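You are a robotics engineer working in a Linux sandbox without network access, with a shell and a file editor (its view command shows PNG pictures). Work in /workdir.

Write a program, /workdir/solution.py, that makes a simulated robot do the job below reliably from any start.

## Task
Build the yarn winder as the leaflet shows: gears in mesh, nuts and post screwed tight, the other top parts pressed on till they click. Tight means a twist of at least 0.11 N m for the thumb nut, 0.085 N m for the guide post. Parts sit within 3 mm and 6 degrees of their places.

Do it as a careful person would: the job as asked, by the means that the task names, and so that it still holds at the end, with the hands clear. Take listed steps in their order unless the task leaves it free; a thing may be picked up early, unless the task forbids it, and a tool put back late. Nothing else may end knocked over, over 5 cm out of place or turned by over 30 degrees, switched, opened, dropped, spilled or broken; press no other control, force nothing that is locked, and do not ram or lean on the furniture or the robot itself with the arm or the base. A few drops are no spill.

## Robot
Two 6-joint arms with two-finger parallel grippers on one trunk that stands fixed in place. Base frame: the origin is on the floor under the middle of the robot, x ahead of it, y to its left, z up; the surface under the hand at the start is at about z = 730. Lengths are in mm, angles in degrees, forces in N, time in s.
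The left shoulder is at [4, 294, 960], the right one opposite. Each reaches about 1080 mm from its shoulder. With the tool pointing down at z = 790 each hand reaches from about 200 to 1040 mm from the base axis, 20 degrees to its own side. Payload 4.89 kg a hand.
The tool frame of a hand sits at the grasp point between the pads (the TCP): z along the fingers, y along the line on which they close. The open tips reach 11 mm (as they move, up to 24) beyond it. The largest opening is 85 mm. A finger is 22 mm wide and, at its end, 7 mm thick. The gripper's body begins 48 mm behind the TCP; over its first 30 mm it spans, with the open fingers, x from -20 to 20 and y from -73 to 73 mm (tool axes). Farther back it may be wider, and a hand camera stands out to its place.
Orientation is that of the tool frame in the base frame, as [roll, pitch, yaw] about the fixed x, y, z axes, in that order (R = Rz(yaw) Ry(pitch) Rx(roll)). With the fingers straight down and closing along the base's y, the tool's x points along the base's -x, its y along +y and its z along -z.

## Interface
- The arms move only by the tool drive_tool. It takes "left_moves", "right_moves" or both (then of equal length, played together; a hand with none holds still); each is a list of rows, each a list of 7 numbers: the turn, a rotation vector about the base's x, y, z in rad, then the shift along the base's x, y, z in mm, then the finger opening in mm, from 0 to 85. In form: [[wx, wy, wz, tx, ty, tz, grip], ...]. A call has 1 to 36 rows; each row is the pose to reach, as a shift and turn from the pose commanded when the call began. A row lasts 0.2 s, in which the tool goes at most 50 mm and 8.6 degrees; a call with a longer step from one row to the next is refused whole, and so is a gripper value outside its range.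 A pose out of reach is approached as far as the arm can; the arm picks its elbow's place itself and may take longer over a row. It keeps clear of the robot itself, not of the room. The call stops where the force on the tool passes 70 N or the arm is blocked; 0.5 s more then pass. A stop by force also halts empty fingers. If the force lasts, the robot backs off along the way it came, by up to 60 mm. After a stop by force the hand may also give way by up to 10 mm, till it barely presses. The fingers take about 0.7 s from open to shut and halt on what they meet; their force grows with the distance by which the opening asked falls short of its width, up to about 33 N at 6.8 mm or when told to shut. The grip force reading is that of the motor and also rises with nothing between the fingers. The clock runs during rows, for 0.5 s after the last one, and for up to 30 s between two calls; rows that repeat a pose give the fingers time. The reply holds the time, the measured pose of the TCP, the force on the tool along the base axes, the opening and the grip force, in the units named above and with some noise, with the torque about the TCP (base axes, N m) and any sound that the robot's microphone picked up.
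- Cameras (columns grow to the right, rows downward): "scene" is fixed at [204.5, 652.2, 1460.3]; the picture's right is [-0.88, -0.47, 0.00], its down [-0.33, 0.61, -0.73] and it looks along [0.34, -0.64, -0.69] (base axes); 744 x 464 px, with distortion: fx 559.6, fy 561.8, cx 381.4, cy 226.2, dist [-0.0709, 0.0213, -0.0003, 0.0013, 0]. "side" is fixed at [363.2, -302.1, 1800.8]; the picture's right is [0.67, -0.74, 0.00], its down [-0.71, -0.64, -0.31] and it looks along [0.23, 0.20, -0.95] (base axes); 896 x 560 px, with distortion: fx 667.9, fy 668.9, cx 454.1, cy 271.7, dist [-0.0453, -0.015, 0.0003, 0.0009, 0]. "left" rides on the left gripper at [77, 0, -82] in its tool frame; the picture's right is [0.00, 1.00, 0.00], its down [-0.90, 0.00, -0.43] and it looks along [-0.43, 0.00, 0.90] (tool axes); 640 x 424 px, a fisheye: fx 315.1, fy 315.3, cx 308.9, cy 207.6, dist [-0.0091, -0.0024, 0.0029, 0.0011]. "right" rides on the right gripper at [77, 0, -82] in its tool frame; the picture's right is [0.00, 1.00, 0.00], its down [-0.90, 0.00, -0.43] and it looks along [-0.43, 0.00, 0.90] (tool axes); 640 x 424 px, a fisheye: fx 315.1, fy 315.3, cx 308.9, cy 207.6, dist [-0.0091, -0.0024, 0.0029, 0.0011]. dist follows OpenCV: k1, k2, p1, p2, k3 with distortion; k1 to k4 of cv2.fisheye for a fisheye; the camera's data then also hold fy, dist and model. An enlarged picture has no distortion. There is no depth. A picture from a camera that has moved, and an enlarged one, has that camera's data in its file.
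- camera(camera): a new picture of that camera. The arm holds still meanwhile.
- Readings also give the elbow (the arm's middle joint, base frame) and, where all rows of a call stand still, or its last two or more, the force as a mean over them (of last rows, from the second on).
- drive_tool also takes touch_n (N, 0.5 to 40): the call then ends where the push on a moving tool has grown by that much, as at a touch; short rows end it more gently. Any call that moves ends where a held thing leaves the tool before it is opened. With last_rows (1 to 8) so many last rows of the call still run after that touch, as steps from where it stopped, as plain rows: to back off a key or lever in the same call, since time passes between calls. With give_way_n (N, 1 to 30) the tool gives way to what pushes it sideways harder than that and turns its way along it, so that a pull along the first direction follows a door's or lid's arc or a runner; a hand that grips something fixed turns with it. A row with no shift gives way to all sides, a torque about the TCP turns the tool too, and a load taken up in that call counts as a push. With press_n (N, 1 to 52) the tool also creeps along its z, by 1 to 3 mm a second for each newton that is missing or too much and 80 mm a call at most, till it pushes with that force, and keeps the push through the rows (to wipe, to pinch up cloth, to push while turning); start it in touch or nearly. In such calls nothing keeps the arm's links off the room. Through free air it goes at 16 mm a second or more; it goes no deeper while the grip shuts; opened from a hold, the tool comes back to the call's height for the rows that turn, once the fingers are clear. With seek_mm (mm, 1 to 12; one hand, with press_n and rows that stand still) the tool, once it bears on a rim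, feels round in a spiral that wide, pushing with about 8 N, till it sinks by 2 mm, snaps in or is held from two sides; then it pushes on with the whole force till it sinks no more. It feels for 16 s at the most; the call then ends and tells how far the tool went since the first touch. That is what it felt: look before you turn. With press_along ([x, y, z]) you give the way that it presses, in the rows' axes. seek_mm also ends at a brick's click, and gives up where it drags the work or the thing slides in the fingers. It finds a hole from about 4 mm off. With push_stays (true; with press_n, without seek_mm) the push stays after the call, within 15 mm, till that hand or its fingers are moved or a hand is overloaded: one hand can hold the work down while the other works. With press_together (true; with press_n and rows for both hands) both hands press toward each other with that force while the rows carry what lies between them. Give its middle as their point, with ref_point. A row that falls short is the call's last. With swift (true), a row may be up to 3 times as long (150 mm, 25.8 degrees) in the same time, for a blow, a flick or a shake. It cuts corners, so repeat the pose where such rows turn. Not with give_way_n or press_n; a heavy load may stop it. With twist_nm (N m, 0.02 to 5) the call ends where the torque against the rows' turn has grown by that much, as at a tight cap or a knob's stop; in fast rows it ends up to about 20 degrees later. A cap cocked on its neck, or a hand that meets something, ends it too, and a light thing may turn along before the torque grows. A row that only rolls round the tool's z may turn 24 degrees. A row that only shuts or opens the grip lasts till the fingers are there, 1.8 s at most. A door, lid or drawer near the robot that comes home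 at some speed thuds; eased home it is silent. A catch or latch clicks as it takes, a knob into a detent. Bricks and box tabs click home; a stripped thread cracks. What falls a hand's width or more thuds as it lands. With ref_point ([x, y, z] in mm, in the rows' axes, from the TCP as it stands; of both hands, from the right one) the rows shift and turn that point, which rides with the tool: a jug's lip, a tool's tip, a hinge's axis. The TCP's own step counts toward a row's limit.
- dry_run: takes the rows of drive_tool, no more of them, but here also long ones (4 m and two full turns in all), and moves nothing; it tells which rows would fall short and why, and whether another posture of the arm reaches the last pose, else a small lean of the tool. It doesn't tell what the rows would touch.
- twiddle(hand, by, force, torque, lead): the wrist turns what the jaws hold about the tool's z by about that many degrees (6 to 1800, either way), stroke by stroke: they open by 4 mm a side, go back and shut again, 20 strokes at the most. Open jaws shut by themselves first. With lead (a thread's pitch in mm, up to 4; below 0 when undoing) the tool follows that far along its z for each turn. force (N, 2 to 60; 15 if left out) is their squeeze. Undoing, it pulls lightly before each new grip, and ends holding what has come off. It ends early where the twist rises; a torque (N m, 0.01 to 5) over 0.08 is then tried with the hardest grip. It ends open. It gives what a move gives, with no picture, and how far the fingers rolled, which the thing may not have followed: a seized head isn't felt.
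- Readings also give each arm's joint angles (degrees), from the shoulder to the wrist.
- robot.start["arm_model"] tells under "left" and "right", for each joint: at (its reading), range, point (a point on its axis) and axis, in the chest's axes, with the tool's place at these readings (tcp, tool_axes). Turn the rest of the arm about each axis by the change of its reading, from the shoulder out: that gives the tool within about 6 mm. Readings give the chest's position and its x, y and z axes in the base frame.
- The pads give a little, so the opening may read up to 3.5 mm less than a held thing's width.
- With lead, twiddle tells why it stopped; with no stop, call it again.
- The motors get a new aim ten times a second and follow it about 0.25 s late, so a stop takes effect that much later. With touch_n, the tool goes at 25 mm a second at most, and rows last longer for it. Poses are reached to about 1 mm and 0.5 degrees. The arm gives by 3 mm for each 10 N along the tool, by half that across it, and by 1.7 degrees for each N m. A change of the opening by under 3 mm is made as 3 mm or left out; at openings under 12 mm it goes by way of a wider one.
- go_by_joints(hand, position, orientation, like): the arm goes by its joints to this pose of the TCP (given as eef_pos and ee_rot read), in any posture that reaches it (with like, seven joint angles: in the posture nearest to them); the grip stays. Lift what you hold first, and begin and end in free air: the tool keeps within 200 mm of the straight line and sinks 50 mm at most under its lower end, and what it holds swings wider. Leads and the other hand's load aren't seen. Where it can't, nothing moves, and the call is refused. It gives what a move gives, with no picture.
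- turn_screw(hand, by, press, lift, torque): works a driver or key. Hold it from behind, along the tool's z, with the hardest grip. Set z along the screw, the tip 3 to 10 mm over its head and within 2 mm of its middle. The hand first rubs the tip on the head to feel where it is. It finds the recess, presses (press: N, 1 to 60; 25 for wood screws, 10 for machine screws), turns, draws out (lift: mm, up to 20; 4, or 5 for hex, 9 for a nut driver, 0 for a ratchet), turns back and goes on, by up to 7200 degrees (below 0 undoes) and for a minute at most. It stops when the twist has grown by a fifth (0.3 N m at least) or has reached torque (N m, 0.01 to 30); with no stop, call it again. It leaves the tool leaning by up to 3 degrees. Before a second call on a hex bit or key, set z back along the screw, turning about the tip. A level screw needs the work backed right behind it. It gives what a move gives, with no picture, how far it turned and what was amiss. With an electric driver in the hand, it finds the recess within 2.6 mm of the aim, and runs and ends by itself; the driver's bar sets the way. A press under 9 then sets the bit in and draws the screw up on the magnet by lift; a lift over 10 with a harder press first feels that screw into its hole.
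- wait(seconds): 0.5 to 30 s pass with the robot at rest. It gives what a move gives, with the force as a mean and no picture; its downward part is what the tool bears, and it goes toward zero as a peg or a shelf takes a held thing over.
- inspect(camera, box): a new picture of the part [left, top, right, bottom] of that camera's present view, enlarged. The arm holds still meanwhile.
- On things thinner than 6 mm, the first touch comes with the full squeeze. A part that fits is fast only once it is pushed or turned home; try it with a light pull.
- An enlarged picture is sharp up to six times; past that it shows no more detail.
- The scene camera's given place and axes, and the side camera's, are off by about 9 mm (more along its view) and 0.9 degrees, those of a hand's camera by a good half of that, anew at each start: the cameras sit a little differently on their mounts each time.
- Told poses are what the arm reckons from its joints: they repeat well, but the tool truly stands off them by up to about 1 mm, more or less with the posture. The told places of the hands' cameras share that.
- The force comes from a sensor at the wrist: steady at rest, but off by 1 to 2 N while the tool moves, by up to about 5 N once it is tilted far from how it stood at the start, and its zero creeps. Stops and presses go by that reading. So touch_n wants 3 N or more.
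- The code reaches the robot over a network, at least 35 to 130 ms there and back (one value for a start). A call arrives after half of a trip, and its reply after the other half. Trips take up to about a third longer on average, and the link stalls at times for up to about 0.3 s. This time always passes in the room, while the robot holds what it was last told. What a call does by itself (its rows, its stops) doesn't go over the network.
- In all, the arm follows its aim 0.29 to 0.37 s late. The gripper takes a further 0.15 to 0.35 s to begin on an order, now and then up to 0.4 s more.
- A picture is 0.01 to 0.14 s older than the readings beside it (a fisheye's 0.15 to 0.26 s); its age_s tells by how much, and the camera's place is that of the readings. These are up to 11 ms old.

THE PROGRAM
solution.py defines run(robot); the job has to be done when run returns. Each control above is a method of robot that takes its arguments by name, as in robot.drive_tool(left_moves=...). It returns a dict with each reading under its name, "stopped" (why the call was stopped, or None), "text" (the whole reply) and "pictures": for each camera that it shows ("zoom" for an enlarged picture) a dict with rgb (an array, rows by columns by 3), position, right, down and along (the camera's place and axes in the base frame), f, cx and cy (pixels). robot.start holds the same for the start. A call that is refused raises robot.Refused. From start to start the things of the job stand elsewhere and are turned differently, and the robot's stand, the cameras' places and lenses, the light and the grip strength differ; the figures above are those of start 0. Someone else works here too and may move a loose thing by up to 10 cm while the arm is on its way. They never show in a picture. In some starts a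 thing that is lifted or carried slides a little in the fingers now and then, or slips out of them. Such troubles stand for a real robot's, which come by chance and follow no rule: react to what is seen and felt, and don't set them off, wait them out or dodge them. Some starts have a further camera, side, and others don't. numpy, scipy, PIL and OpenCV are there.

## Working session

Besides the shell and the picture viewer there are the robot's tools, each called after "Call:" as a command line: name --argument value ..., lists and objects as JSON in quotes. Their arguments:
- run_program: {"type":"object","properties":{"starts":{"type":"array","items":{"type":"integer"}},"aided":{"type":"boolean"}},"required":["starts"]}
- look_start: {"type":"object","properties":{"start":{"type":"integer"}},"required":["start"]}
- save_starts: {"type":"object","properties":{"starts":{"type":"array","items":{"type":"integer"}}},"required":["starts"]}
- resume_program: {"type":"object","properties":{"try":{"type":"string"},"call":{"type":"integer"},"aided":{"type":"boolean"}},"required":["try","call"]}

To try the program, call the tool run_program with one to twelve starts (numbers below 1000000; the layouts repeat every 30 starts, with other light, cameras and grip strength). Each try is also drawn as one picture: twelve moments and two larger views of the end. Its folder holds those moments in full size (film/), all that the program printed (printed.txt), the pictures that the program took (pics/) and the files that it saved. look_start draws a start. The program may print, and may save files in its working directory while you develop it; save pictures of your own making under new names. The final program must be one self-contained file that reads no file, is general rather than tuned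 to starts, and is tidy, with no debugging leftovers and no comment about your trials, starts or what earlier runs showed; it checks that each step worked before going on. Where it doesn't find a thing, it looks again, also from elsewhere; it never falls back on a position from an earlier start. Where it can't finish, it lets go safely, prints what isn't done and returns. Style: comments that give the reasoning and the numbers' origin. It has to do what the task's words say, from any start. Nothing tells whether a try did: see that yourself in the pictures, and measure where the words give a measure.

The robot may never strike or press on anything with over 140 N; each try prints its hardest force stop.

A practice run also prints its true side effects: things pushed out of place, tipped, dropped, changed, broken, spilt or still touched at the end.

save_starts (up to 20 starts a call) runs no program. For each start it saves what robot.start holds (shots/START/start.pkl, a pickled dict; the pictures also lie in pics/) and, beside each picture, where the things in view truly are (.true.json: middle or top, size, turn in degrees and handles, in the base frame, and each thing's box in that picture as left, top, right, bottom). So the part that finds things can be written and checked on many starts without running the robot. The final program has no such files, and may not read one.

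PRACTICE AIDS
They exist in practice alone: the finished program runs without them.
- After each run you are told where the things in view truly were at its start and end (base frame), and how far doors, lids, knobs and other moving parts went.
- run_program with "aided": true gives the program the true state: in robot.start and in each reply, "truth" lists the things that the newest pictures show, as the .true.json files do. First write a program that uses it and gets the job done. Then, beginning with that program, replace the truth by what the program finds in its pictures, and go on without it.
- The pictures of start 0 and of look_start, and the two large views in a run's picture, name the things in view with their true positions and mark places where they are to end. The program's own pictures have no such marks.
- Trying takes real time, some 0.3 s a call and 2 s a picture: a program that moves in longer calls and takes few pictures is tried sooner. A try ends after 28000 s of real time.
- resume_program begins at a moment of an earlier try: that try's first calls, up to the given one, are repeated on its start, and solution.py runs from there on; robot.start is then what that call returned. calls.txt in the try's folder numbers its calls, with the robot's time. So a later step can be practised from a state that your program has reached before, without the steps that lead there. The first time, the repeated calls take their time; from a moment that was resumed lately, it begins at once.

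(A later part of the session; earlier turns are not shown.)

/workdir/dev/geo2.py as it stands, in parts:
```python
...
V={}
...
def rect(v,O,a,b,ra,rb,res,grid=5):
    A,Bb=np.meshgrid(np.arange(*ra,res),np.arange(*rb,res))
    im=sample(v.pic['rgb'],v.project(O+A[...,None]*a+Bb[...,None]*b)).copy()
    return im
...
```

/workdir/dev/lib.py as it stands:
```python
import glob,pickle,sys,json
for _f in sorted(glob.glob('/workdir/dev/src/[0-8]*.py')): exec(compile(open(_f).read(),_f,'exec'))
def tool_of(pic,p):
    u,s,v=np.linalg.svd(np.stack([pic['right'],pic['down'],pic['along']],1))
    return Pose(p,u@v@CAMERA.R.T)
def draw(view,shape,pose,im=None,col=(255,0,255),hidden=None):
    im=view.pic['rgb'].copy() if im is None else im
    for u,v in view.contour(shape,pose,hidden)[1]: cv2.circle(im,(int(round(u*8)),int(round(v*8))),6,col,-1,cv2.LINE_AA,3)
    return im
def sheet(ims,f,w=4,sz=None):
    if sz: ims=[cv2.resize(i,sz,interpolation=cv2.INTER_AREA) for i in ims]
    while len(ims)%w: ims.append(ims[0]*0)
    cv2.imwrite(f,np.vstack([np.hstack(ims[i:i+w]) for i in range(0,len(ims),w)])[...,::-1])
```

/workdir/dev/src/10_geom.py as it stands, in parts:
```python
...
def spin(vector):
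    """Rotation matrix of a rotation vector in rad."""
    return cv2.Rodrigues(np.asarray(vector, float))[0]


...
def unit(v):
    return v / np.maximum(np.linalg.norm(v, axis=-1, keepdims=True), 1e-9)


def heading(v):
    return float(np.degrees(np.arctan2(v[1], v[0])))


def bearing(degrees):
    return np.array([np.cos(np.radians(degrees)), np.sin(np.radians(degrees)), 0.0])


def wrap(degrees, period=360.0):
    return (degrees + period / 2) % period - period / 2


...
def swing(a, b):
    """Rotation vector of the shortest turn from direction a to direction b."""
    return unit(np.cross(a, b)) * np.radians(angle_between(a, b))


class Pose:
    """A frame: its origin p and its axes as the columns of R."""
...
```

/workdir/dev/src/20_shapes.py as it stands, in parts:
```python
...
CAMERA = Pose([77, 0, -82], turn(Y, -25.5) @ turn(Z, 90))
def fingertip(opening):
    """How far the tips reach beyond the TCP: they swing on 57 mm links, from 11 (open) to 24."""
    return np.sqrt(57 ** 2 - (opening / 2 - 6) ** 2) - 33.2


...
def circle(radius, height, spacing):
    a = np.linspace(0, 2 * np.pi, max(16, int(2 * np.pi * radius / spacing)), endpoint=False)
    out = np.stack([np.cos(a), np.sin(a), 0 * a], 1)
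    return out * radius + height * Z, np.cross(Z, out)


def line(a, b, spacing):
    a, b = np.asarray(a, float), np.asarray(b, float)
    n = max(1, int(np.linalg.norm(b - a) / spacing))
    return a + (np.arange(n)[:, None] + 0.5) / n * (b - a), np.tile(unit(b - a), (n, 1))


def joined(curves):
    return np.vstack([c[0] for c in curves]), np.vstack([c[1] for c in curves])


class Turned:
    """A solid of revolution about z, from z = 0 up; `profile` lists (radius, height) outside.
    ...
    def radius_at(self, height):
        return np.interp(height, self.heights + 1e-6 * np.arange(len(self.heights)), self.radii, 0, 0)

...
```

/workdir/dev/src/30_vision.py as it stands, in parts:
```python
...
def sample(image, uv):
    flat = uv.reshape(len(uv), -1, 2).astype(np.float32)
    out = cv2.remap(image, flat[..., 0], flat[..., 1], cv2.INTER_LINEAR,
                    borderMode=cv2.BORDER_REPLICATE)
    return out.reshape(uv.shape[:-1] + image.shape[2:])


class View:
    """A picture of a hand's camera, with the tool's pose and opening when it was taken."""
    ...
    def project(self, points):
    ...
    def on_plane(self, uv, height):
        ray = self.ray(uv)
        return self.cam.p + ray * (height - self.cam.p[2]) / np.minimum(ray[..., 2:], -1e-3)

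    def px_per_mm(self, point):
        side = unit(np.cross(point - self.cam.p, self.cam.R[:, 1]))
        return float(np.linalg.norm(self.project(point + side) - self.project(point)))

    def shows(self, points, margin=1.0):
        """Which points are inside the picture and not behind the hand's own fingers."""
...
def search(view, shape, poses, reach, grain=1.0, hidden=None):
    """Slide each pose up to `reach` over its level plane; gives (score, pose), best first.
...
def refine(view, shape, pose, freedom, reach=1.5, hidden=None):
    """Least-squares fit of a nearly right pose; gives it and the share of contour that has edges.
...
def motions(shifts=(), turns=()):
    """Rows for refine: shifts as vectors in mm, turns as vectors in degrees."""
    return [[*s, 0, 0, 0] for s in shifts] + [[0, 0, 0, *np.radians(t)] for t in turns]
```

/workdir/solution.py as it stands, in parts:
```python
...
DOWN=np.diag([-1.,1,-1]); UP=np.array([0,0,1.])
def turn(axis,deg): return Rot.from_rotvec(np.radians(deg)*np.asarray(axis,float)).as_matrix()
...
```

View /tmp/a.png

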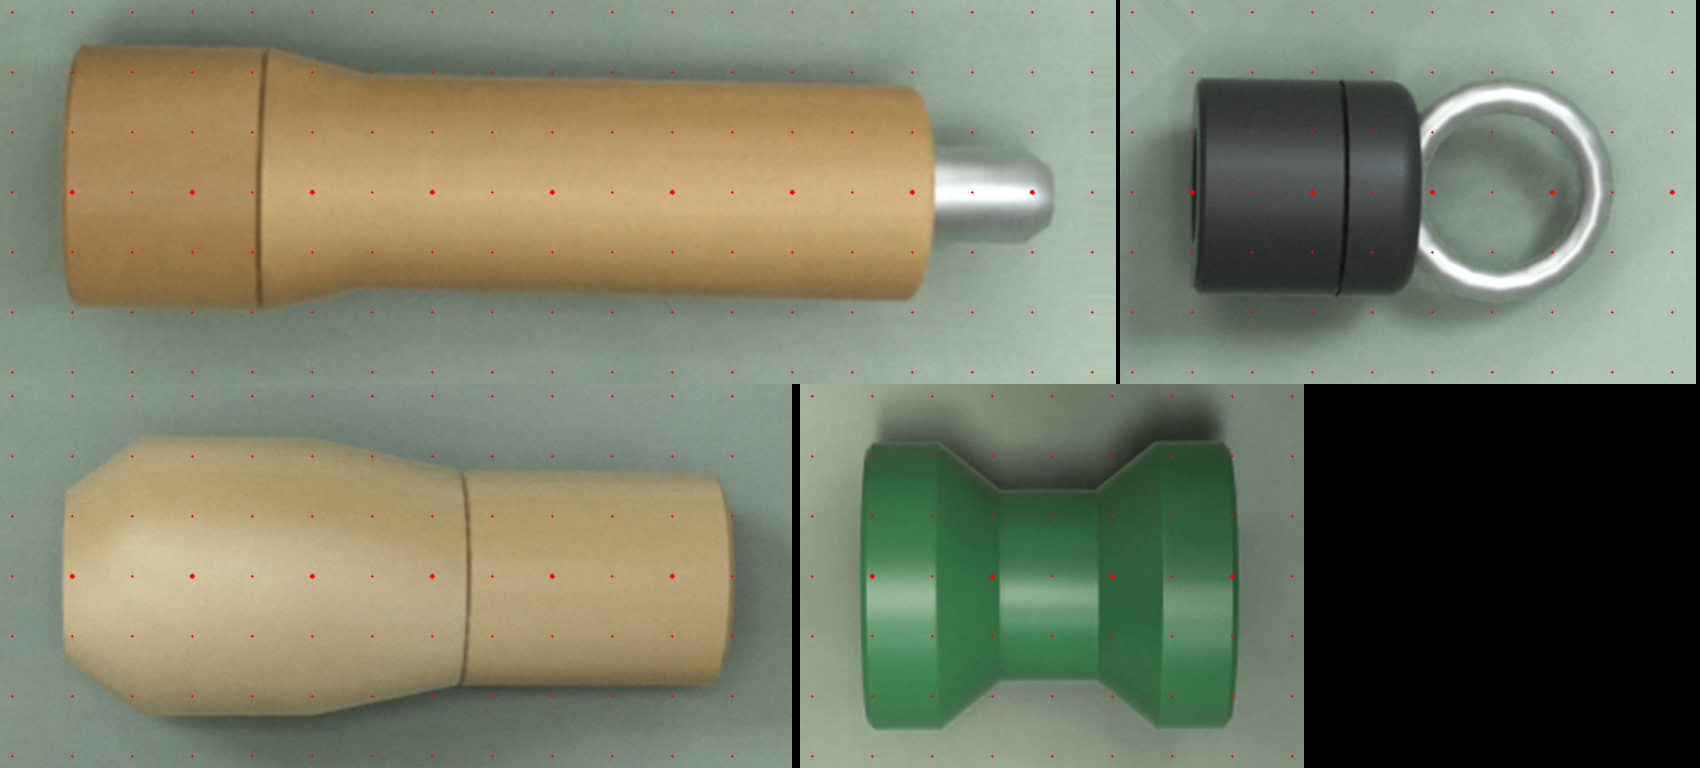

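```bash
cd /workdir; cat > dev/geo3.py <<'E'
import sys; sys.path.insert(0,'dev')
from geo2 import *
from scipy.signal import find_peaks
out=[]
for n,c,h,r0,N in [('nut',[583,300],13,3.3,0),('spacer',[550,-279],10,4.3,0),('platter',[606,193],16,8.8,0),('middle',[447,-79],22,4.3,18),('large',[659,-246],22,4.3,30),('small',[765,-67],50,4.3,12)]:
    v=V['4'+n+'_top']; sh=Turned([(r0,0),(r0,.01)],[(r0,0)],.4)
    P=search(v,sh,[Pose([*c,v.table+h])],4,.3)[0][1]; P,su=refine(v,sh,P,motions([3*X,3*Y]),.6)
    print(n,P.p.round(2),round(su,2))
    for hh in {'platter':(16,4),'middle':(22,),'large':(22,),'small':(50,40)}.get(n,(h,)):
        rs=np.arange(1,46 if n=='platter' else 17,.05); a=np.linspace(0,2*np.pi,180)
        Q=np.stack([P.p[0]+rs[:,None]*np.cos(a),P.p[1]+rs[:,None]*np.sin(a),v.table+hh+0*rs[:,None]*a],-1)
        e=cv2.GaussianBlur(sample(v.edges,v.project(Q)),(0,0),1.5); g=np.minimum(np.linalg.norm(np.gradient(e,axis=0),axis=-1),.05).mean(1)
        pk=find_peaks(g,prominence=.002)[0]; print('  at',hh,[(round(rs[i],2),round(float(g[i]),3)) for i in pk])
    if N:
        rs=np.arange(N*1.5-6,N*1.5+4,.05); a=np.linspace(0,2*np.pi,N*200,endpoint=False)
        Q=np.stack([P.p[0]+rs[:,None]*np.cos(a),P.p[1]+rs[:,None]*np.sin(a),v.table+12+0*rs[:,None]*a],-1)
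        e=sample(v.pic['rgb'],v.project(Q)).reshape(len(rs),N,200,3); e=np.median(e,1).astype(np.uint8)
        e=np.hstack([e,e]).copy()
        for r in range(int(rs[0])+1,int(rs[-1])+1): cv2.line(e,(0,int((r-rs[0])/.05)),(400,int((r-rs[0])/.05)),(0,0,0) if r!=N*1.5 else (255,255,255))
        out.append(e)
    # vertical section through the axis seen from the side
    w=V['4'+n+'_side']; 
    if n in('platter','middle','large','small'):
        im=rect(w,P.p*[1,1,0]+w.table*Z,Y,-Z,(-50,50),(-60,40),.25)
        for x in range(-50,50,10):
            for y in range(-60,40,10): cv2.circle(im,((x+50)*4,(y+60)*4),1,(0,255,255),-1)
cv2.imwrite('/tmp/a.png',np.hstack(out)[...,::-1])
v=V['4large_top'];P=v.on_plane(np.array([270.5,335.])*640/440,v.table+30);print(P, np.linalg.norm(P[:2]-[659,-246]))
E
python3 dev/geo3.py | sed 's/np.float64//g'
```

```text
nut [583.24 299.49 742.83] 0.73
  at 13 [((3.3), 0.049), ((11.6), 0.034)]
spacer [ 550.8  -279.45  741.24] 0.78
  at 10 [((3.45), 0.017), ((4.25), 0.05), ((4.85), 0.03), ((10.45), 0.024), ((11.0), 0.05)]
platter [605.38 193.74 745.83] 0.85
  at 16 [((1.6), 0.008), ((5.9), 0.011), ((8.4), 0.046), ((8.85), 0.05), ((16.35), 0.049), ((17.85), 0.04), ((38.8), 0.03)]
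  at 4 [((1.25), 0.008), ((6.35), 0.01), ((8.35), 0.025), ((9.1), 0.041), ((17.05), 0.027), ((18.6), 0.023), ((41.05), 0.046)]
middle [446.8  -78.78 753.24] 0.89
  at 22 [((3.2), 0.017), ((4.25), 0.05), ((4.85), 0.05), ((12.45), 0.05), ((12.95), 0.05)]
large [ 660.23 -245.88  753.24] 0.62
  at 22 [((1.65), 0.022), ((4.0), 0.048), ((4.45), 0.049), ((13.85), 0.038), ((14.35), 0.028)]
small [764.22 -67.   781.24] 0.96
  at 50 [((1.3), 0.038), ((1.6), 0.038), ((2.2), 0.03), ((3.05), 0.028), ((4.3), 0.05), ((6.25), 0.019), ((7.25), 0.02), ((8.65), 0.017)]
  at 40 [((1.2), 0.025), ((2.3), 0.018), ((2.8), 0.018), ((3.25), 0.016), ((4.3), 0.02), ((4.8), 0.02), ((6.4), 0.015), ((7.7), 0.021), ((12.0), 0.043), ((16.3), 0.007)]
[ 687.3637254  -231.99242433  761.24113213] 31.634049611128418
```

View /tmp/a.png

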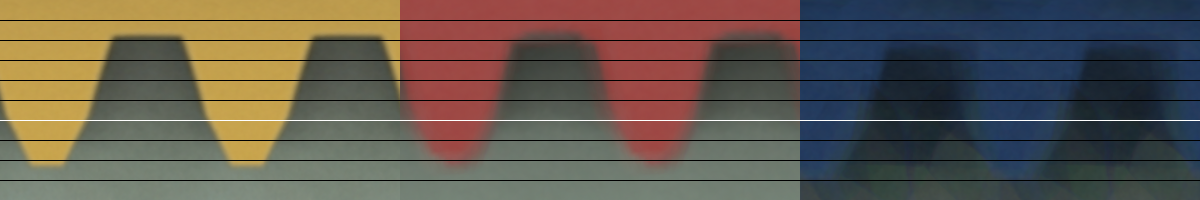

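```bash
cd /workdir; cat > dev/geo4.py <<'E'
import sys; sys.path.insert(0,'dev')
from geo2 import *
D=pickle.load(open('shots/0/start.pkl','rb'))
ims=[]
def proj(pic,P):
    d=P-pic["position"]; x=d@pic["right"];y=d@pic["down"];z=d@pic["along"];k=pic["dist"]
    x=x/z;y=y/z;r2=x*x+y*y;g=1+k[0]*r2+k[1]*r2*r2
    return np.stack([pic["cx"]+pic["f"]*x*g,pic["cy"]+pic["fy"]*y*g],-1)
# corners seen in the scene picture of start 0 (bottom-left, top-left, top-right, bottom-right, foot back-left)
z=pickle.load(open('runs/004_start0/data.pkl','rb'))
p=json.load(open('runs/002_start0/pics/001_zoom.json'))
p={k:np.array(v) for k,v in p.items()}
uv=np.array([[358,450],[161,184],[453,19],[582,242],[220,393]])
def pr(P): d=P-p['position']; return np.stack([p['cx']+p['f']*(d@p['right'])/(d@p['along']),p['cy']+p['f']*(d@p['down'])/(d@p['along'])],-1)
def res(x):
    P=np.array([[x[0],178,732],[x[0]+x[1],178,x[2]],[x[0]+x[1],-242,x[2]],[x[0],-242,732],[x[0]+x[3],178,732]])
    return np.r_[(pr(P+x[4:7])-uv).ravel(),x[4]*10]
r=least_squares(res,[820,190,995,190,0,0,0]);print(r.x.round(1),r.fun.round(1))
v=V['4base_0_0_full']
a=rect(v,np.array([0,0,v.table]),Y,X,(-320,260),(760,1100),.5)
for x in (820,): cv2.line(a,(0,(x-760)*2),(1200,(x-760)*2),(255,0,0))
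for yy in (-242,178):
    Q=np.array([[820.5+t*190,yy,v.table+t*265] for t in np.linspace(0,.5,20)]); Q=v.on_plane(v.project(Q),v.table)
    for q in Q: cv2.circle(a,(int((q[1]+320)*2),int((q[0]-760)*2)),2,(255,0,255),-1)
cv2.imwrite('/tmp/a.png',a[:400,:,::-1])
E
python3 dev/geo4.py
```

```text
[828.2 152.5 994.  191.7   0.    1.5  -6.5] [ 0.3  1.1 -0.5  2.4  0.2 -2.6 -1.2  1.   1.1 -2.5  0. ]
```

View /tmp/a.png

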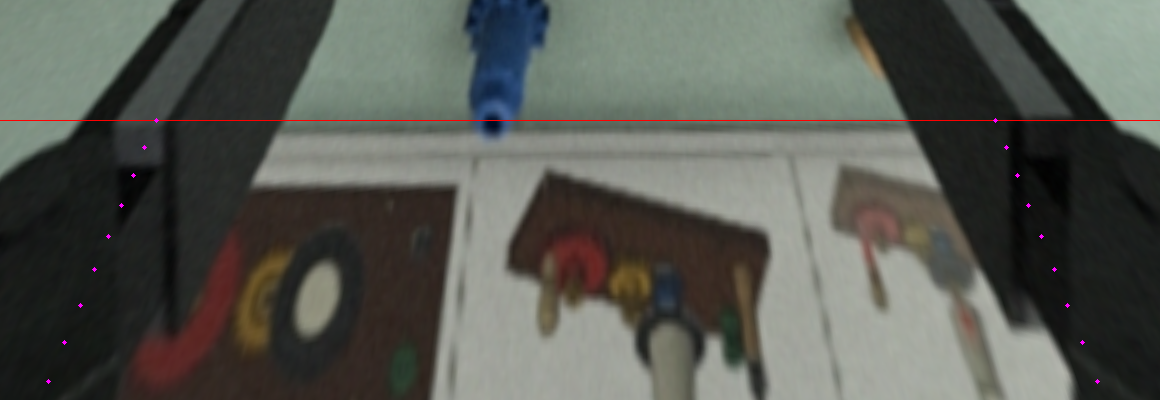

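```bash
cd /workdir
cat >> dev/src/20_shapes.py <<'E'
class Gear(Turned):
    """A module-3 spur gear, 12 mm thick, with a tooth on its x axis and a hub on top."""

    def __init__(self, teeth, hub, rims, extra=()):
        self.teeth, pitch = teeth, 1.5 * teeth
        flank = np.array([[pitch - 4.5, 2.5, 12], [pitch - 0.1, 2.05, 12], [pitch + 2.3, 0.85, 12]])
        corners = np.vstack([flank * [1, -1, 1], flank[::-1]])
        outline = np.vstack([corners @ turn(Z, 360 * k / teeth).T for k in range(teeth)])
        edges = [line(a, b, 1.5) for a, b in zip(outline, np.roll(outline, -1, 0))]
        super().__init__([(pitch - 4.6, 0), (pitch - 4.6, 12)] + hub, rims, extra=edges + list(extra))
        self.radius = pitch + 2.5

    def contour(self, eye):
        points, tangents = super().contour(eye)
        above = points[:, 2] > 11.9         # lower down the teeth break up the outline
        return points[above], tangents[above]


class Plate:
    """Edges that are all taken to be in view: the flat things that the parts lie beside."""

    def __init__(self, curves):
        self.fixed, self.middle = joined(curves), np.zeros(3)

    def contour(self, eye):
        return self.fixed


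def moved(curve, pose):
    return pose @ curve[0], curve[1] @ pose.R.T


def polygon(corners, spacing):
    return [line(a, b, spacing) for a, b in zip(corners, np.roll(corners, -1, 0))]


class Kind:
    """A kind of part. Its frame has z along its bore, and z = 0 at the face that goes on first.

    grip: width of the jaws and height of the fingertips on it for a hold from above.
    side: width and height on it for a hold while it lies on its side.
    rest: tilt of its axis and height of its middle while it lies so.
    even: it is the same either way up."""

    def __init__(self, name, shape, colour, grip, side=None, rest=None, even=False):
        self.name, self.shape, self.colour = name, shape, colour
        self.grip, self.side, self.rest, self.even = grip, side, rest, even
        self.height, self.radius = shape.height, shape.radius


# The kit's measures were taken from calibrated close-ups of the parts, to about 0.1 mm.
CRANK = np.array([30.5, 0, 0])          # the large gear's crank pin: 8 mm across, top at z = 30
RING = Pose([0, 0, 25.3], turn(Y, 90))  # the eye's ring; it is open along the eye's x axis
SPACER = Kind("spacer", Turned([(10.5, 0), (11, 0.5), (11, 9.5), (10.5, 10)],
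                               [(11, 0.5), (11, 9.5), (4.3, 9.5), (4.85, 10), (4.3, 0.5)], 1.0),
              "white", (22, 2), (22, 5), (90, 11), even=True)
NUT = Kind("thumb nut", Turned([(11.8, 0), (11.8, 13)], [(11.8, 0), (11.6, 13), (3.3, 12.4), (3.9, 13),
                                                        (3.9, 0)], 1.0),
           "yellow", (24, 2), (24, 6.5), (90, 11.8), even=True)
SMALL = Kind("small gear", Gear(12, [(12.5, 12), (12.5, 39.4), (11.9, 40), (8.5, 40), (8.5, 48), (6.3, 50)],
                                [(12.5, 12), (12.5, 39.4), (8.5, 48), (6.3, 50), (4.3, 50)]),
             "blue", (25, 21), (25, 28), (107, 16.5))
MIDDLE = Kind("middle gear", Gear(18, [(13, 12), (13, 21.5), (12.5, 22)],
                                  [(13, 12), (13, 21.5), (4.3, 21.5), (4.85, 22)]), "yellow", (26, 13.5))
LARGE = Kind("large gear", Gear(30, [(14, 12), (14, 21.5), (13.5, 22)],
                                [(14, 12), (14, 21.5), (4.3, 21.5), (4.85, 22)],
                                [moved(circle(r, h, 0.7), Pose(CRANK)) for r, h in ((2.6, 30), (4, 28.3))]),
             "red", (28, 13.5))
PLATTER = Kind("platter", Turned([(41, 0), (41, 4), (17.9, 4), (17.9, 14.4), (16.3, 16)],
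                                 [(41, 0), (41, 4), (17.9, 4), (17.9, 14.4), (16.3, 16), (8.85, 16)], 2.0),
               "black", (35.8, 5.5))
POST = Kind("guide post", Turned([(10.5, 0), (11, 0.5), (11, 16), (9, 24), (9, 70.3), (8.3, 71), (4, 71),
                                  (4, 79), (2.4, 81)], [(11, 0.5), (11, 16), (8.9, 70.5), (2.4, 81)]),
            "tan", (18, 40), (18, 42), (92.1, 10.1))
SPOOL = Kind("tension spool", Turned([(11.4, 0), (12, 0.6), (12, 6), (8, 11), (8, 19), (12, 24), (12, 29.4),
                                      (11.4, 30)],
                                     [(12, 0.6), (12, 6), (8, 11), (8, 19), (12, 24), (12, 29.4), (3.4, 0),
                                      (3.4, 30)], 1.0),
             "green", (24, 3), (24, 15), (90, 12), even=True)
EYE = Kind("guide eye", Turned([(8.5, 0), (9, 0.5), (9, 16.5), (7.5, 18), (0, 18), (0, 34.6)],
                               [(9, 0.5), (9, 12), (8.5, 17.3)], 1.0,
                               [moved(circle(r, 0, 1.0), RING) for r in (6.7, 9.3)]),
           "black", (18, 4), (18, 8), (98, 8.7))
HANDLE = Kind("crank handle", Turned([(8.5, 0), (9, 0.5), (9, 21.5), (11.6, 34), (11.6, 48), (7, 54)],
                                     [(9, 0.5), (9, 21.5), (7, 54)]),
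              "tan", (23.2, 29), (23.2, 39), (85.6, 11.0))
CONE = Kind("winding cone", Turned([(24.5, 0), (25, 1), (17.7, 83), (19.6, 86), (19.6, 88.5), (18.3, 90)],
                                   [(25, 0.5), (18.5, 0), (19.2, 89.3)], 2.5),
            "white", (39.2, 61), (42, 50), (93.6, 22.3))
KINDS = [SPACER, NUT, SMALL, MIDDLE, LARGE, PLATTER, POST, SPOOL, EYE, HANDLE, CONE]

# The winder's base. Its frame lies on its top face amid the four screws, y along the row of axles.
BASE_THICK = 20.0
BASE_LOW, BASE_HIGH = np.array([-64.0, -122.0]), np.array([64.0, 175.0])
SCREWS = np.array([[x, y, 0] for x in (-53, 53) for y in (-111.55, 111.55)])
SCREW = Turned([(4.75, 0), (3.9, 1.2)], [(4.75, 0), (3.9, 1.2)], 0.6)
PINS = {"large": np.array([0, -58.6, 43.5]), "middle": np.array([0, 14.35, 43.5]),      # their tips
        "small": np.array([0, 60.15, 77.8]), "stud": np.array([-30, 148.55, 12.8]),
        "pin": np.array([30, 148.55, 23.0])}
BASE = Plate(polygon(np.array([[-64, -122, 0], [64, -122, 0], [64, 175, 0], [-64, 175, 0]]), 4.0)
             + [moved(circle(4.75, 0, 1.2), Pose(s)) for s in SCREWS])

# The leaflet's stand: a board that leans back by 30 degrees, on a flat foot behind it. Its frame
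# lies on the table at the middle of the board's lower edge.
BOARD_WIDE, BOARD_LONG, FOOT_DEEP = 420.0, 303.0, 193.0
BOARD = Pose([0, 0, 3], turn(Y, 30))
LEAFLET = Plate([moved(c, BOARD) for c in polygon(
    np.array([[0, -1, 0], [0, 1, 0], [0, 1, 1], [0, -1, 1]]) * [1, BOARD_WIDE / 2, BOARD_LONG], 5.0)])


E
cat > dev/src/40_arm.py <<'E'
# ---------------------------------------------------------------------------------------------
# Reach and clearance
# ---------------------------------------------------------------------------------------------
# Link lengths as robot.start["arm_model"] gives them; the left arm mirrors the right one.
SHOULDER, UPPER_ARM, FOREARM, OFFSET, WRIST, HAND = np.array([60.0, 420, 960]), 425, 392, 134, 100, 242


def posture(side, tool):
    """Roll of the last joint, and balls (x, y, z, radius) that cover the arm, for a tool pose.

    None where a joint would be near its limit or the arm near a stretched or flat posture."""
    origin = SHOULDER * [1, side, 1]
    wrist = tool.p - HAND * tool.axis - origin
    if np.hypot(*wrist[:2]) < 200:
        return None
    out = bearing(heading(wrist) + side * np.degrees(np.arcsin(OFFSET / np.hypot(*wrist[:2]))))
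    across = np.array([-out[1], out[0], 0])
    link = unit(np.cross(tool.axis, across))
    knuckle = wrist - WRIST * link
    r, h = knuckle @ out, knuckle[2]
    bend = np.arccos(np.clip((r * r + h * h - UPPER_ARM ** 2 - FOREARM ** 2) / (2 * UPPER_ARM * FOREARM), -1, 1))
    lift = np.arctan2(r, h) - np.arctan2(FOREARM * np.sin(bend), UPPER_ARM + FOREARM * np.cos(bend))
    roll = np.degrees(np.arctan2(np.cross(link, tool.R[:, 0]) @ tool.axis, -link @ tool.R[:, 0]))
    if not 14 < np.degrees(bend) < 152 or abs(tool.axis @ across) > 0.9 or abs(roll) > 168:
        return None
    elbow = UPPER_ARM * (np.sin(lift) * out + np.cos(lift) * Z)
    end = r * out + h * Z
    links = [(wrist + 60 * tool.axis, wrist - 20 * tool.axis, 42, 3), (wrist, knuckle - 20 * link, 43, 4),
             (knuckle, end + side * 15 * across, 46, 5), (end, elbow, 48, 9), (elbow, elbow, 70, 1)]
    return roll, np.vstack([np.c_[origin + np.linspace(a, b, n), np.full(n, radius)]
                            for a, b, radius, n in links])


def hand_balls(opening):
    """Balls that cover the gripper and its camera, in the tool frame; the tips as bare points."""
    tip, half = fingertip(opening), opening / 2
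    balls = []
    for side in (-1, 1):
        for x in (-11, -5.5, 0, 5.5, 11):
            for back, thick in ((0, 7), (6, 13), (14, 13), (22, 13), (30, 13), (38, 13)):
                balls += [(x, side * (half + out), tip - back, 0) for out in (0, thick)]
        # The linkage: from the finger's root out to its knee, and on to the knuckle by the palm.
        root, knee = np.array([half + 8, tip - 42]), np.array([half + 25, tip - 48])
        knuckle = np.array([55 + half / 5, -64 - half / 2])
        for y, z in np.vstack([np.linspace(root, knee, 3), np.linspace(knee, knuckle, 6)[1:]]):
            balls += [(x, side * y, z, 8) for x in (-10, 10)]
        balls += [(0, side * 10, -66, 20), (0, side * 22, -82, 22)]
    balls += [(0, 0, z, 40) for z in (-120, -145, -170)]
    balls += [(-43, 0, -102, 27), (52, 0, -114, 13), (81, 0, -100, 23)]
    return np.array(balls, float)


def part_balls(kind):
    """Points on a part's surface, in its own frame."""
    shape = kind.shape
    heights = np.linspace(0.01, kind.height - 0.01, 2 + int(kind.height / 12))
    radii = np.maximum(shape.radius_at(heights), 9)
    radii[heights <= 12] = kind.radius if isinstance(shape, Gear) else radii[heights <= 12]
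    points = np.vstack([circle(r, h, 9)[0] for r, h in zip(radii, heights)])
    return np.c_[points, np.zeros(len(points))]


def placed(pose, balls):
    return np.c_[pose @ balls[:, :3], balls[:, 3]]


def block(pose, low, high, rounded=0.0):
    """An obstacle: the box from low to high in the frame `pose`, its upright edges rounded."""
    low, high = np.array(low, float), np.array(high, float)
    return np.r_[pose @ ((low + high) / 2), pose.R.ravel(), (high - low) / 2, rounded]


def column(pose, radius, low, high):
    return block(pose, [-radius, -radius, low], [radius, radius, high], radius)


def clearance(balls, blocks):
    """The least distance between any ball and any block."""
    if not len(blocks):
        return np.inf
    blocks = np.asarray(blocks)
    local = np.einsum("kbi,kij->kbj", balls[:, :3] - blocks[:, None, :3], blocks[:, 3:12].reshape(-1, 3, 3))
    over = np.abs(local) - blocks[:, None, 12:15]
    rounded = blocks[:, 15:]
    x, y, z = over[..., 0] + rounded, over[..., 1] + rounded, over[..., 2]
    flat = np.hypot(np.maximum(x, 0), np.maximum(y, 0)) + np.minimum(np.maximum(x, y), 0) - rounded
    gap = np.hypot(np.maximum(flat, 0), np.maximum(z, 0)) + np.minimum(np.maximum(flat, z), 0)
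    return float((gap - balls[:, 3]).min())


def lean_and_yaw(R):
    lean = swing(-Z, R[:, 2])
    return lean, heading((spin(-lean) @ R @ DOWN)[:, 0])


def glide(side, start, end, shift, degrees):
    """Poses on the straight way between two, at most so far apart, without the first.

    The wrist can't turn endlessly, so the yaw goes the way round that its last joint allows."""
    (lean0, yaw0), (lean1, yaw1) = lean_and_yaw(start.R), lean_and_yaw(end.R)
    yaw = wrap(yaw1 - yaw0)
    ends = posture(side, start), posture(side, end)
    if all(ends):
        yaw += 360 * round((ends[1][0] - ends[0][0] - yaw) / 360)
    n = int(np.ceil(max(1, np.linalg.norm(end.p - start.p) / shift,
                        (abs(yaw) + np.degrees(np.linalg.norm(lean1 - lean0))) / degrees)))
    return [Pose(start.p + t * (end.p - start.p),
                 spin(lean0 + t * (lean1 - lean0)) @ turn(Z, yaw0 + t * yaw) @ DOWN)
            for t in np.arange(1, n + 1) / n]


# ---------------------------------------------------------------------------------------------
# An arm
# ---------------------------------------------------------------------------------------------
class Setback(Exception):
    """A step went wrong in a way that another attempt may mend."""


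class Arm:
    def __init__(self, robot, name):
        self.robot, self.name, self.side = robot, name, 1 if name == "left" else -1
        self.mount = CAMERA         # where its camera truly sits, once calibrated
        self.base = None            # the winder's base as this arm reckons it
        self.asked = 85.0           # the opening last asked for
        self.held = None            # the Thing in its jaws, and
        self.hold = None            # that thing's pose in the tool frame
        self.read(robot.start)

    def read(self, reply):
        self.reply = reply
        angles = reply[self.name + "_ee_rot"]
        self.tool = Pose(reply[self.name + "_eef_pos"],
                         Rotation.from_euler("xyz", angles, degrees=True).as_matrix())
        self.opening = float(np.clip(reply[self.name + "_gripper_width"], 0, 85))
        return reply

    def drive(self, poses, **options):
        """One call through these poses, which count from where the tool is measured to be."""
        rows = [[*Rotation.from_matrix(pose.R @ self.tool.R.T).as_rotvec(), *(pose.p - self.tool.p),
                 self.asked] for pose in poses]
        rows = {self.name + "_moves": np.round(rows, 5).tolist()}
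        return self.read(self.robot.drive_tool(**rows, **options))

    def move(self, *goals, step=45.0, settle=1, **options):
        """Go through the goals on straight lines; gives why it was stopped, or None."""
        poses = []
        for start, end in zip((self.tool, *goals), goals):
            poses += glide(self.side, start, end, step, 8.0)
        poses += poses[-1:] * settle
        # A call's turn must stay under half a circle to be written as one rotation vector.
        for first in range(0, len(poses), 20):
            if self.drive(poses[first:first + 20], **options)["stopped"]:
                break
        return self.reply["stopped"]

    def jaws(self, opening):
        self.asked = float(np.clip(opening, 0, 85))
        return self.drive([self.tool] * 2)

    def look(self, point=None, radius=None):
        """A whole picture, or one enlarged round a point so that it shows that radius."""
        if point is None:
            picture = self.robot.camera(camera=self.name)["pictures"][self.name]
        else:
            lens = View(self.robot.start["pictures"][self.name], self.tool, self.mount, self.opening)
            half = np.clip(radius * lens.px_per_mm(point), 40, lens.size[1] / 2 - 1)
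            centre = np.clip(lens.project(point), half, lens.size - 1 - half)
            box = [int(v) for v in (*(centre - half), *(centre + half))]
            picture = self.robot.inspect(camera=self.name, box=box)["pictures"]["zoom"]
        # The picture's axes come with more digits than the tool's angles do.
        axes = Rotation.from_matrix(np.column_stack([picture[k] for k in ("right", "down", "along")]))
        return View(picture, Pose(self.tool.p, axes.as_matrix() @ CAMERA.R.T), self.mount, self.opening)


def aimed(point, distance, yaw, pitch=0.0):
    """The tool pose from which the camera has this point in the middle of its picture.

    At pitch 0 the fingers point down; at 25.5 degrees the camera does."""
    R = turn(Z, yaw) @ turn(Y, pitch) @ DOWN
    return Pose(point - R @ (CAMERA.p + distance * CAMERA.axis), R)


E
cat > dev/src/50_calib.py <<'E'
# ---------------------------------------------------------------------------------------------
# The base, and the calibration of a hand's camera on it
# ---------------------------------------------------------------------------------------------
TABLE = 730.0       # about; each arm measures it by the base


def top_view(view, height, reach=420, grain=2.0):
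    """The picture laid onto a level plane: its points, their colours, and which ones it shows."""
    steps = np.arange(-reach, reach, grain)
    centre = view.cam.p + 100 * unit(view.cam.axis * [1, 1, 0])
    x, y = np.meshgrid(centre[0] + steps, centre[1] + steps, indexing="ij")
    points = np.stack([x, y, np.full_like(x, height)], -1)
    seen = view.shows(points.reshape(-1, 3), 4).reshape(x.shape)
    return points, sample(view.colour, view.project(points)), seen


def table_colour(colour):
    """The table is the one wide green thing: take the middle of the greener half of a view."""
    green = -colour[:, 1] - colour[:, 2]
    calm = np.abs(colour[:, 1] - colour[:, 2]) < 0.3
    return np.median(colour[calm & (green >= np.percentile(green[calm], 50))], axis=0)


def find_base(view):
    """The base's pose from one whole picture, or None: a brown oblong with its four screws."""
    points, colour, seen = top_view(view, TABLE + BASE_THICK)
    hue = colour - table_colour(colour[seen])
    brown = seen & (hue[..., 1] > 0.2) & (hue[..., 1] < 0.9) & (hue[..., 0] < -0.2) & (hue[..., 2] > -0.4)
    brown = cv2.morphologyEx(brown.astype(np.uint8), cv2.MORPH_CLOSE, np.ones((3, 3)))
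    cover = cv2.blur(cv2.morphologyEx(brown, cv2.MORPH_OPEN, np.ones((9, 9))).astype(np.float32), (151, 67))
    if cover.max() < 0.5:
        return None
    middle = points[cover > cover.max() - 0.02].mean(0)
    offset = np.r_[(BASE_LOW + BASE_HIGH) / 2, 0]
    poses = [Pose(middle - turn(Z, yaw) @ offset, turn(Z, yaw)) for yaw in np.arange(-12, 12.1, 1.0)]
    score, pose = search(view, BASE, poses, 30, 2.0)[0]
    return pose if score > 0.2 else None


def solve_mount(views, base, mount):
    """The camera's true mount and the base's pose that best explain the screws in all views.

    Gives them with the scatter that is left, in mm, and the number of screws that were used."""
    def unpack(v):
        return CAMERA @ Pose(v[:3], spin(v[3:6])), Pose(v[6:9], spin(v[9] * Z))

    def misses(v):
        mount, base = unpack(v)
        out = []
        for view, screws, pixels, scale in sightings:
            view.cam = view.tool @ mount
            out.append((view.project(base @ screws) - pixels).ravel() / scale)
        # The data sheet's spread for the mount, 5 mm and half a degree, keeps it in bounds.
        return np.concatenate(out + [v[:3] * 0.2 / 5, v[3:6] * 0.2 / 0.01])

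    shift = CAMERA.inv() @ mount
    values = np.r_[shift.p, Rotation.from_matrix(shift.R).as_rotvec(), base.p, np.radians(heading(base.R[:, 0]))]
    for rough in (True, False):
        mount, base = unpack(values)
        sightings = []
        for view in views:
            view.cam = view.tool @ mount
            guess = base
            if rough:
                guess = search(view, BASE, [Pose(base.p, turn(Z, a) @ base.R) for a in (-1, 0, 1)], 25, 1.5)[0][1]
            found = []
            for screw in SCREWS[view.shows(guess @ SCREWS, 6)]:
                pose = search(view, SCREW, [Pose(guess @ screw)], 6 if rough else 2, 0.6)[0][1]
                pose, support = refine(view, SCREW, pose, motions([5 * X, 5 * Y]), 0.6)
                if support > 0.3:
                    found.append((screw, view.project(pose.p)))
            if found:
                sightings.append((view, *map(np.array, zip(*found)), view.px_per_mm(base.p)))
        if not sightings:
            return mount, base, np.inf, 0
        fit = least_squares(misses, values, x_scale=[1, 1, 1, 0.01, 0.01, 0.01, 1, 1, 1, 0.01],
                            loss="cauchy", f_scale=1.0 if rough else 0.3)
        values = fit.x
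    left = np.abs(fit.fun[:-6])
    return (*unpack(values), float(1.48 * np.median(left)), int((left < 0.8).sum() // 2))


# Yaw, pitch and distance of the calibrating views: turns about two axes, and near and far.
CALIBRATION = [(0, 20, 380), (0, 0, 255), (80, 18, 300), (110, 0, 280), (0, -18, 290), (-110, 0, 280),
               (-80, 18, 300)]


E
cat > dev/collect.py <<'E'
import pickle
def run(robot):
    arms=[Arm(robot,"left"),Arm(robot,"right")]; out=[]
    def keep(tag,arm,v): out.append((tag,arm.name,v.pic,v.tool.p,v.tool.R,v.opening)); return v
    L,R=arms
    R.move(Pose([400,-380,1080],DOWN))
    base=find_base(keep("first",L,L.look()))
    print("base",base.p.round(1),heading(base.R[:,0]))
    for A in arms:
        c=base@[-15,10,0]
        views=[]
        for yaw,pitch,d in CALIBRATION:
            goal=aimed(c,d,yaw,pitch)
            if posture(A.side,goal) is None: print("skip",A.name,yaw,pitch); continue
            A.move(goal,settle=2)
            views.append(keep("cal",A,A.look(c,175)))
        A.mount,A.base,sc,n=solve_mount(views,base,A.mount)
        m=CAMERA.inv()@A.mount
        print(A.name,m.p.round(2),np.degrees(Rotation.from_matrix(m.R).as_rotvec()).round(2),A.base.p.round(2),round(heading(A.base.R[:,0]),2),round(sc,3),n)
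        out.append(("mount",A.name,A.mount.p,A.mount.R,A.base.p,A.base.R))
        s=A.side; b=A.base.p
        for x,y,yaw in [(-190,30*s,0),(-190,290*s,0),(60,320*s,0),(60,40*s,0)]:
            goal=Pose([b[0]+x,b[1]+y+20,1040],turn(Z,yaw)@turn(Y,15 if x<0 else 0)@DOWN)
            if posture(A.side,goal) is None: print("skip survey",A.name,x,y); continue
            A.move(goal,settle=2); keep("survey",A,A.look())
        A.move(Pose([400,430*s if s>0 else -380,1080],DOWN))
    pickle.dump(out,open("data.pkl","wb"))
E
cat > dev/build.sh <<'E'
#!/bin/bash
# usage: build.sh [extra files]
cd /workdir; cat dev/src/[0-8]*.py "$@" > solution.py; python3 -m py_compile solution.py
E
chmod +x dev/build.sh; dev/build.sh dev/collect.py
cat > /tmp/t.py <<'E'
exec(open('/workdir/dev/lib.py').read())
for s in range(20):
    d=pickle.load(open(f'shots/{s}/start.pkl','rb')); p=d['pictures']['left']
    v=View(p,tool_of(p,d['left_eef_pos']),CAMERA,85); b=find_base(v)
    print(s,b and (b.p.round(0),round(heading(b.R[:,0]))),end='; ')
E
python3 /tmp/t.py
```

```text
0 (array([619., -38., 750.]), 0); 1 (array([665., -51., 750.]), 0); 2 (array([673., -50., 750.]), 0); 3 (array([ 768., -157.,  750.]), 0); 4 (array([ 616., -154.,  750.]), 0); 5 (array([ 720., -122.,  750.]), 1); 6 (array([ 622., -150.,  750.]), 0); 7 (array([ 619., -149.,  750.]), 0); 8 (array([670., -46., 750.]), 0); 9 (array([668., -53., 750.]), 0); 10 (array([ 669., -151.,  750.]), 0); 11 (array([767., -43., 750.]), 0); 12 (array([719., -59., 750.]), 0); 13 (array([ 719., -140.,  750.]), 0); 14 (array([663., -50., 750.]), 1); 15 (array([671., -44., 750.]), 0); 16 (array([622., -95., 750.]), 0); 17 (array([665., -50., 750.]), 0); 18 (array([677., -94., 750.]), 1); 19 (array([ 616., -101.,  750.]), 0); 
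```

```bash
cd /workdir && ls dev dev/src runs && wc -l dev/src/* solution.py
```

```text
dev:
arm0.py
build.sh
cal0.py
cal1.pkl
cal1.py
cal2.pkl
cal2.py
collect.py
geo1.py
geo2.py
geo3.py
geo4.py
lib.py
mini.py
ortho.py
src
stats.py

dev/src:
10_geom.py
20_shapes.py
30_vision.py
40_arm.py
50_calib.py

runs:
002_start0
003_start0
004_start0
005_start1
006_start1
   76 dev/src/10_geom.py
  177 dev/src/20_shapes.py
  170 dev/src/30_vision.py
  182 dev/src/40_arm.py
   87 dev/src/50_calib.py
  719 solution.py
 1411 total
```

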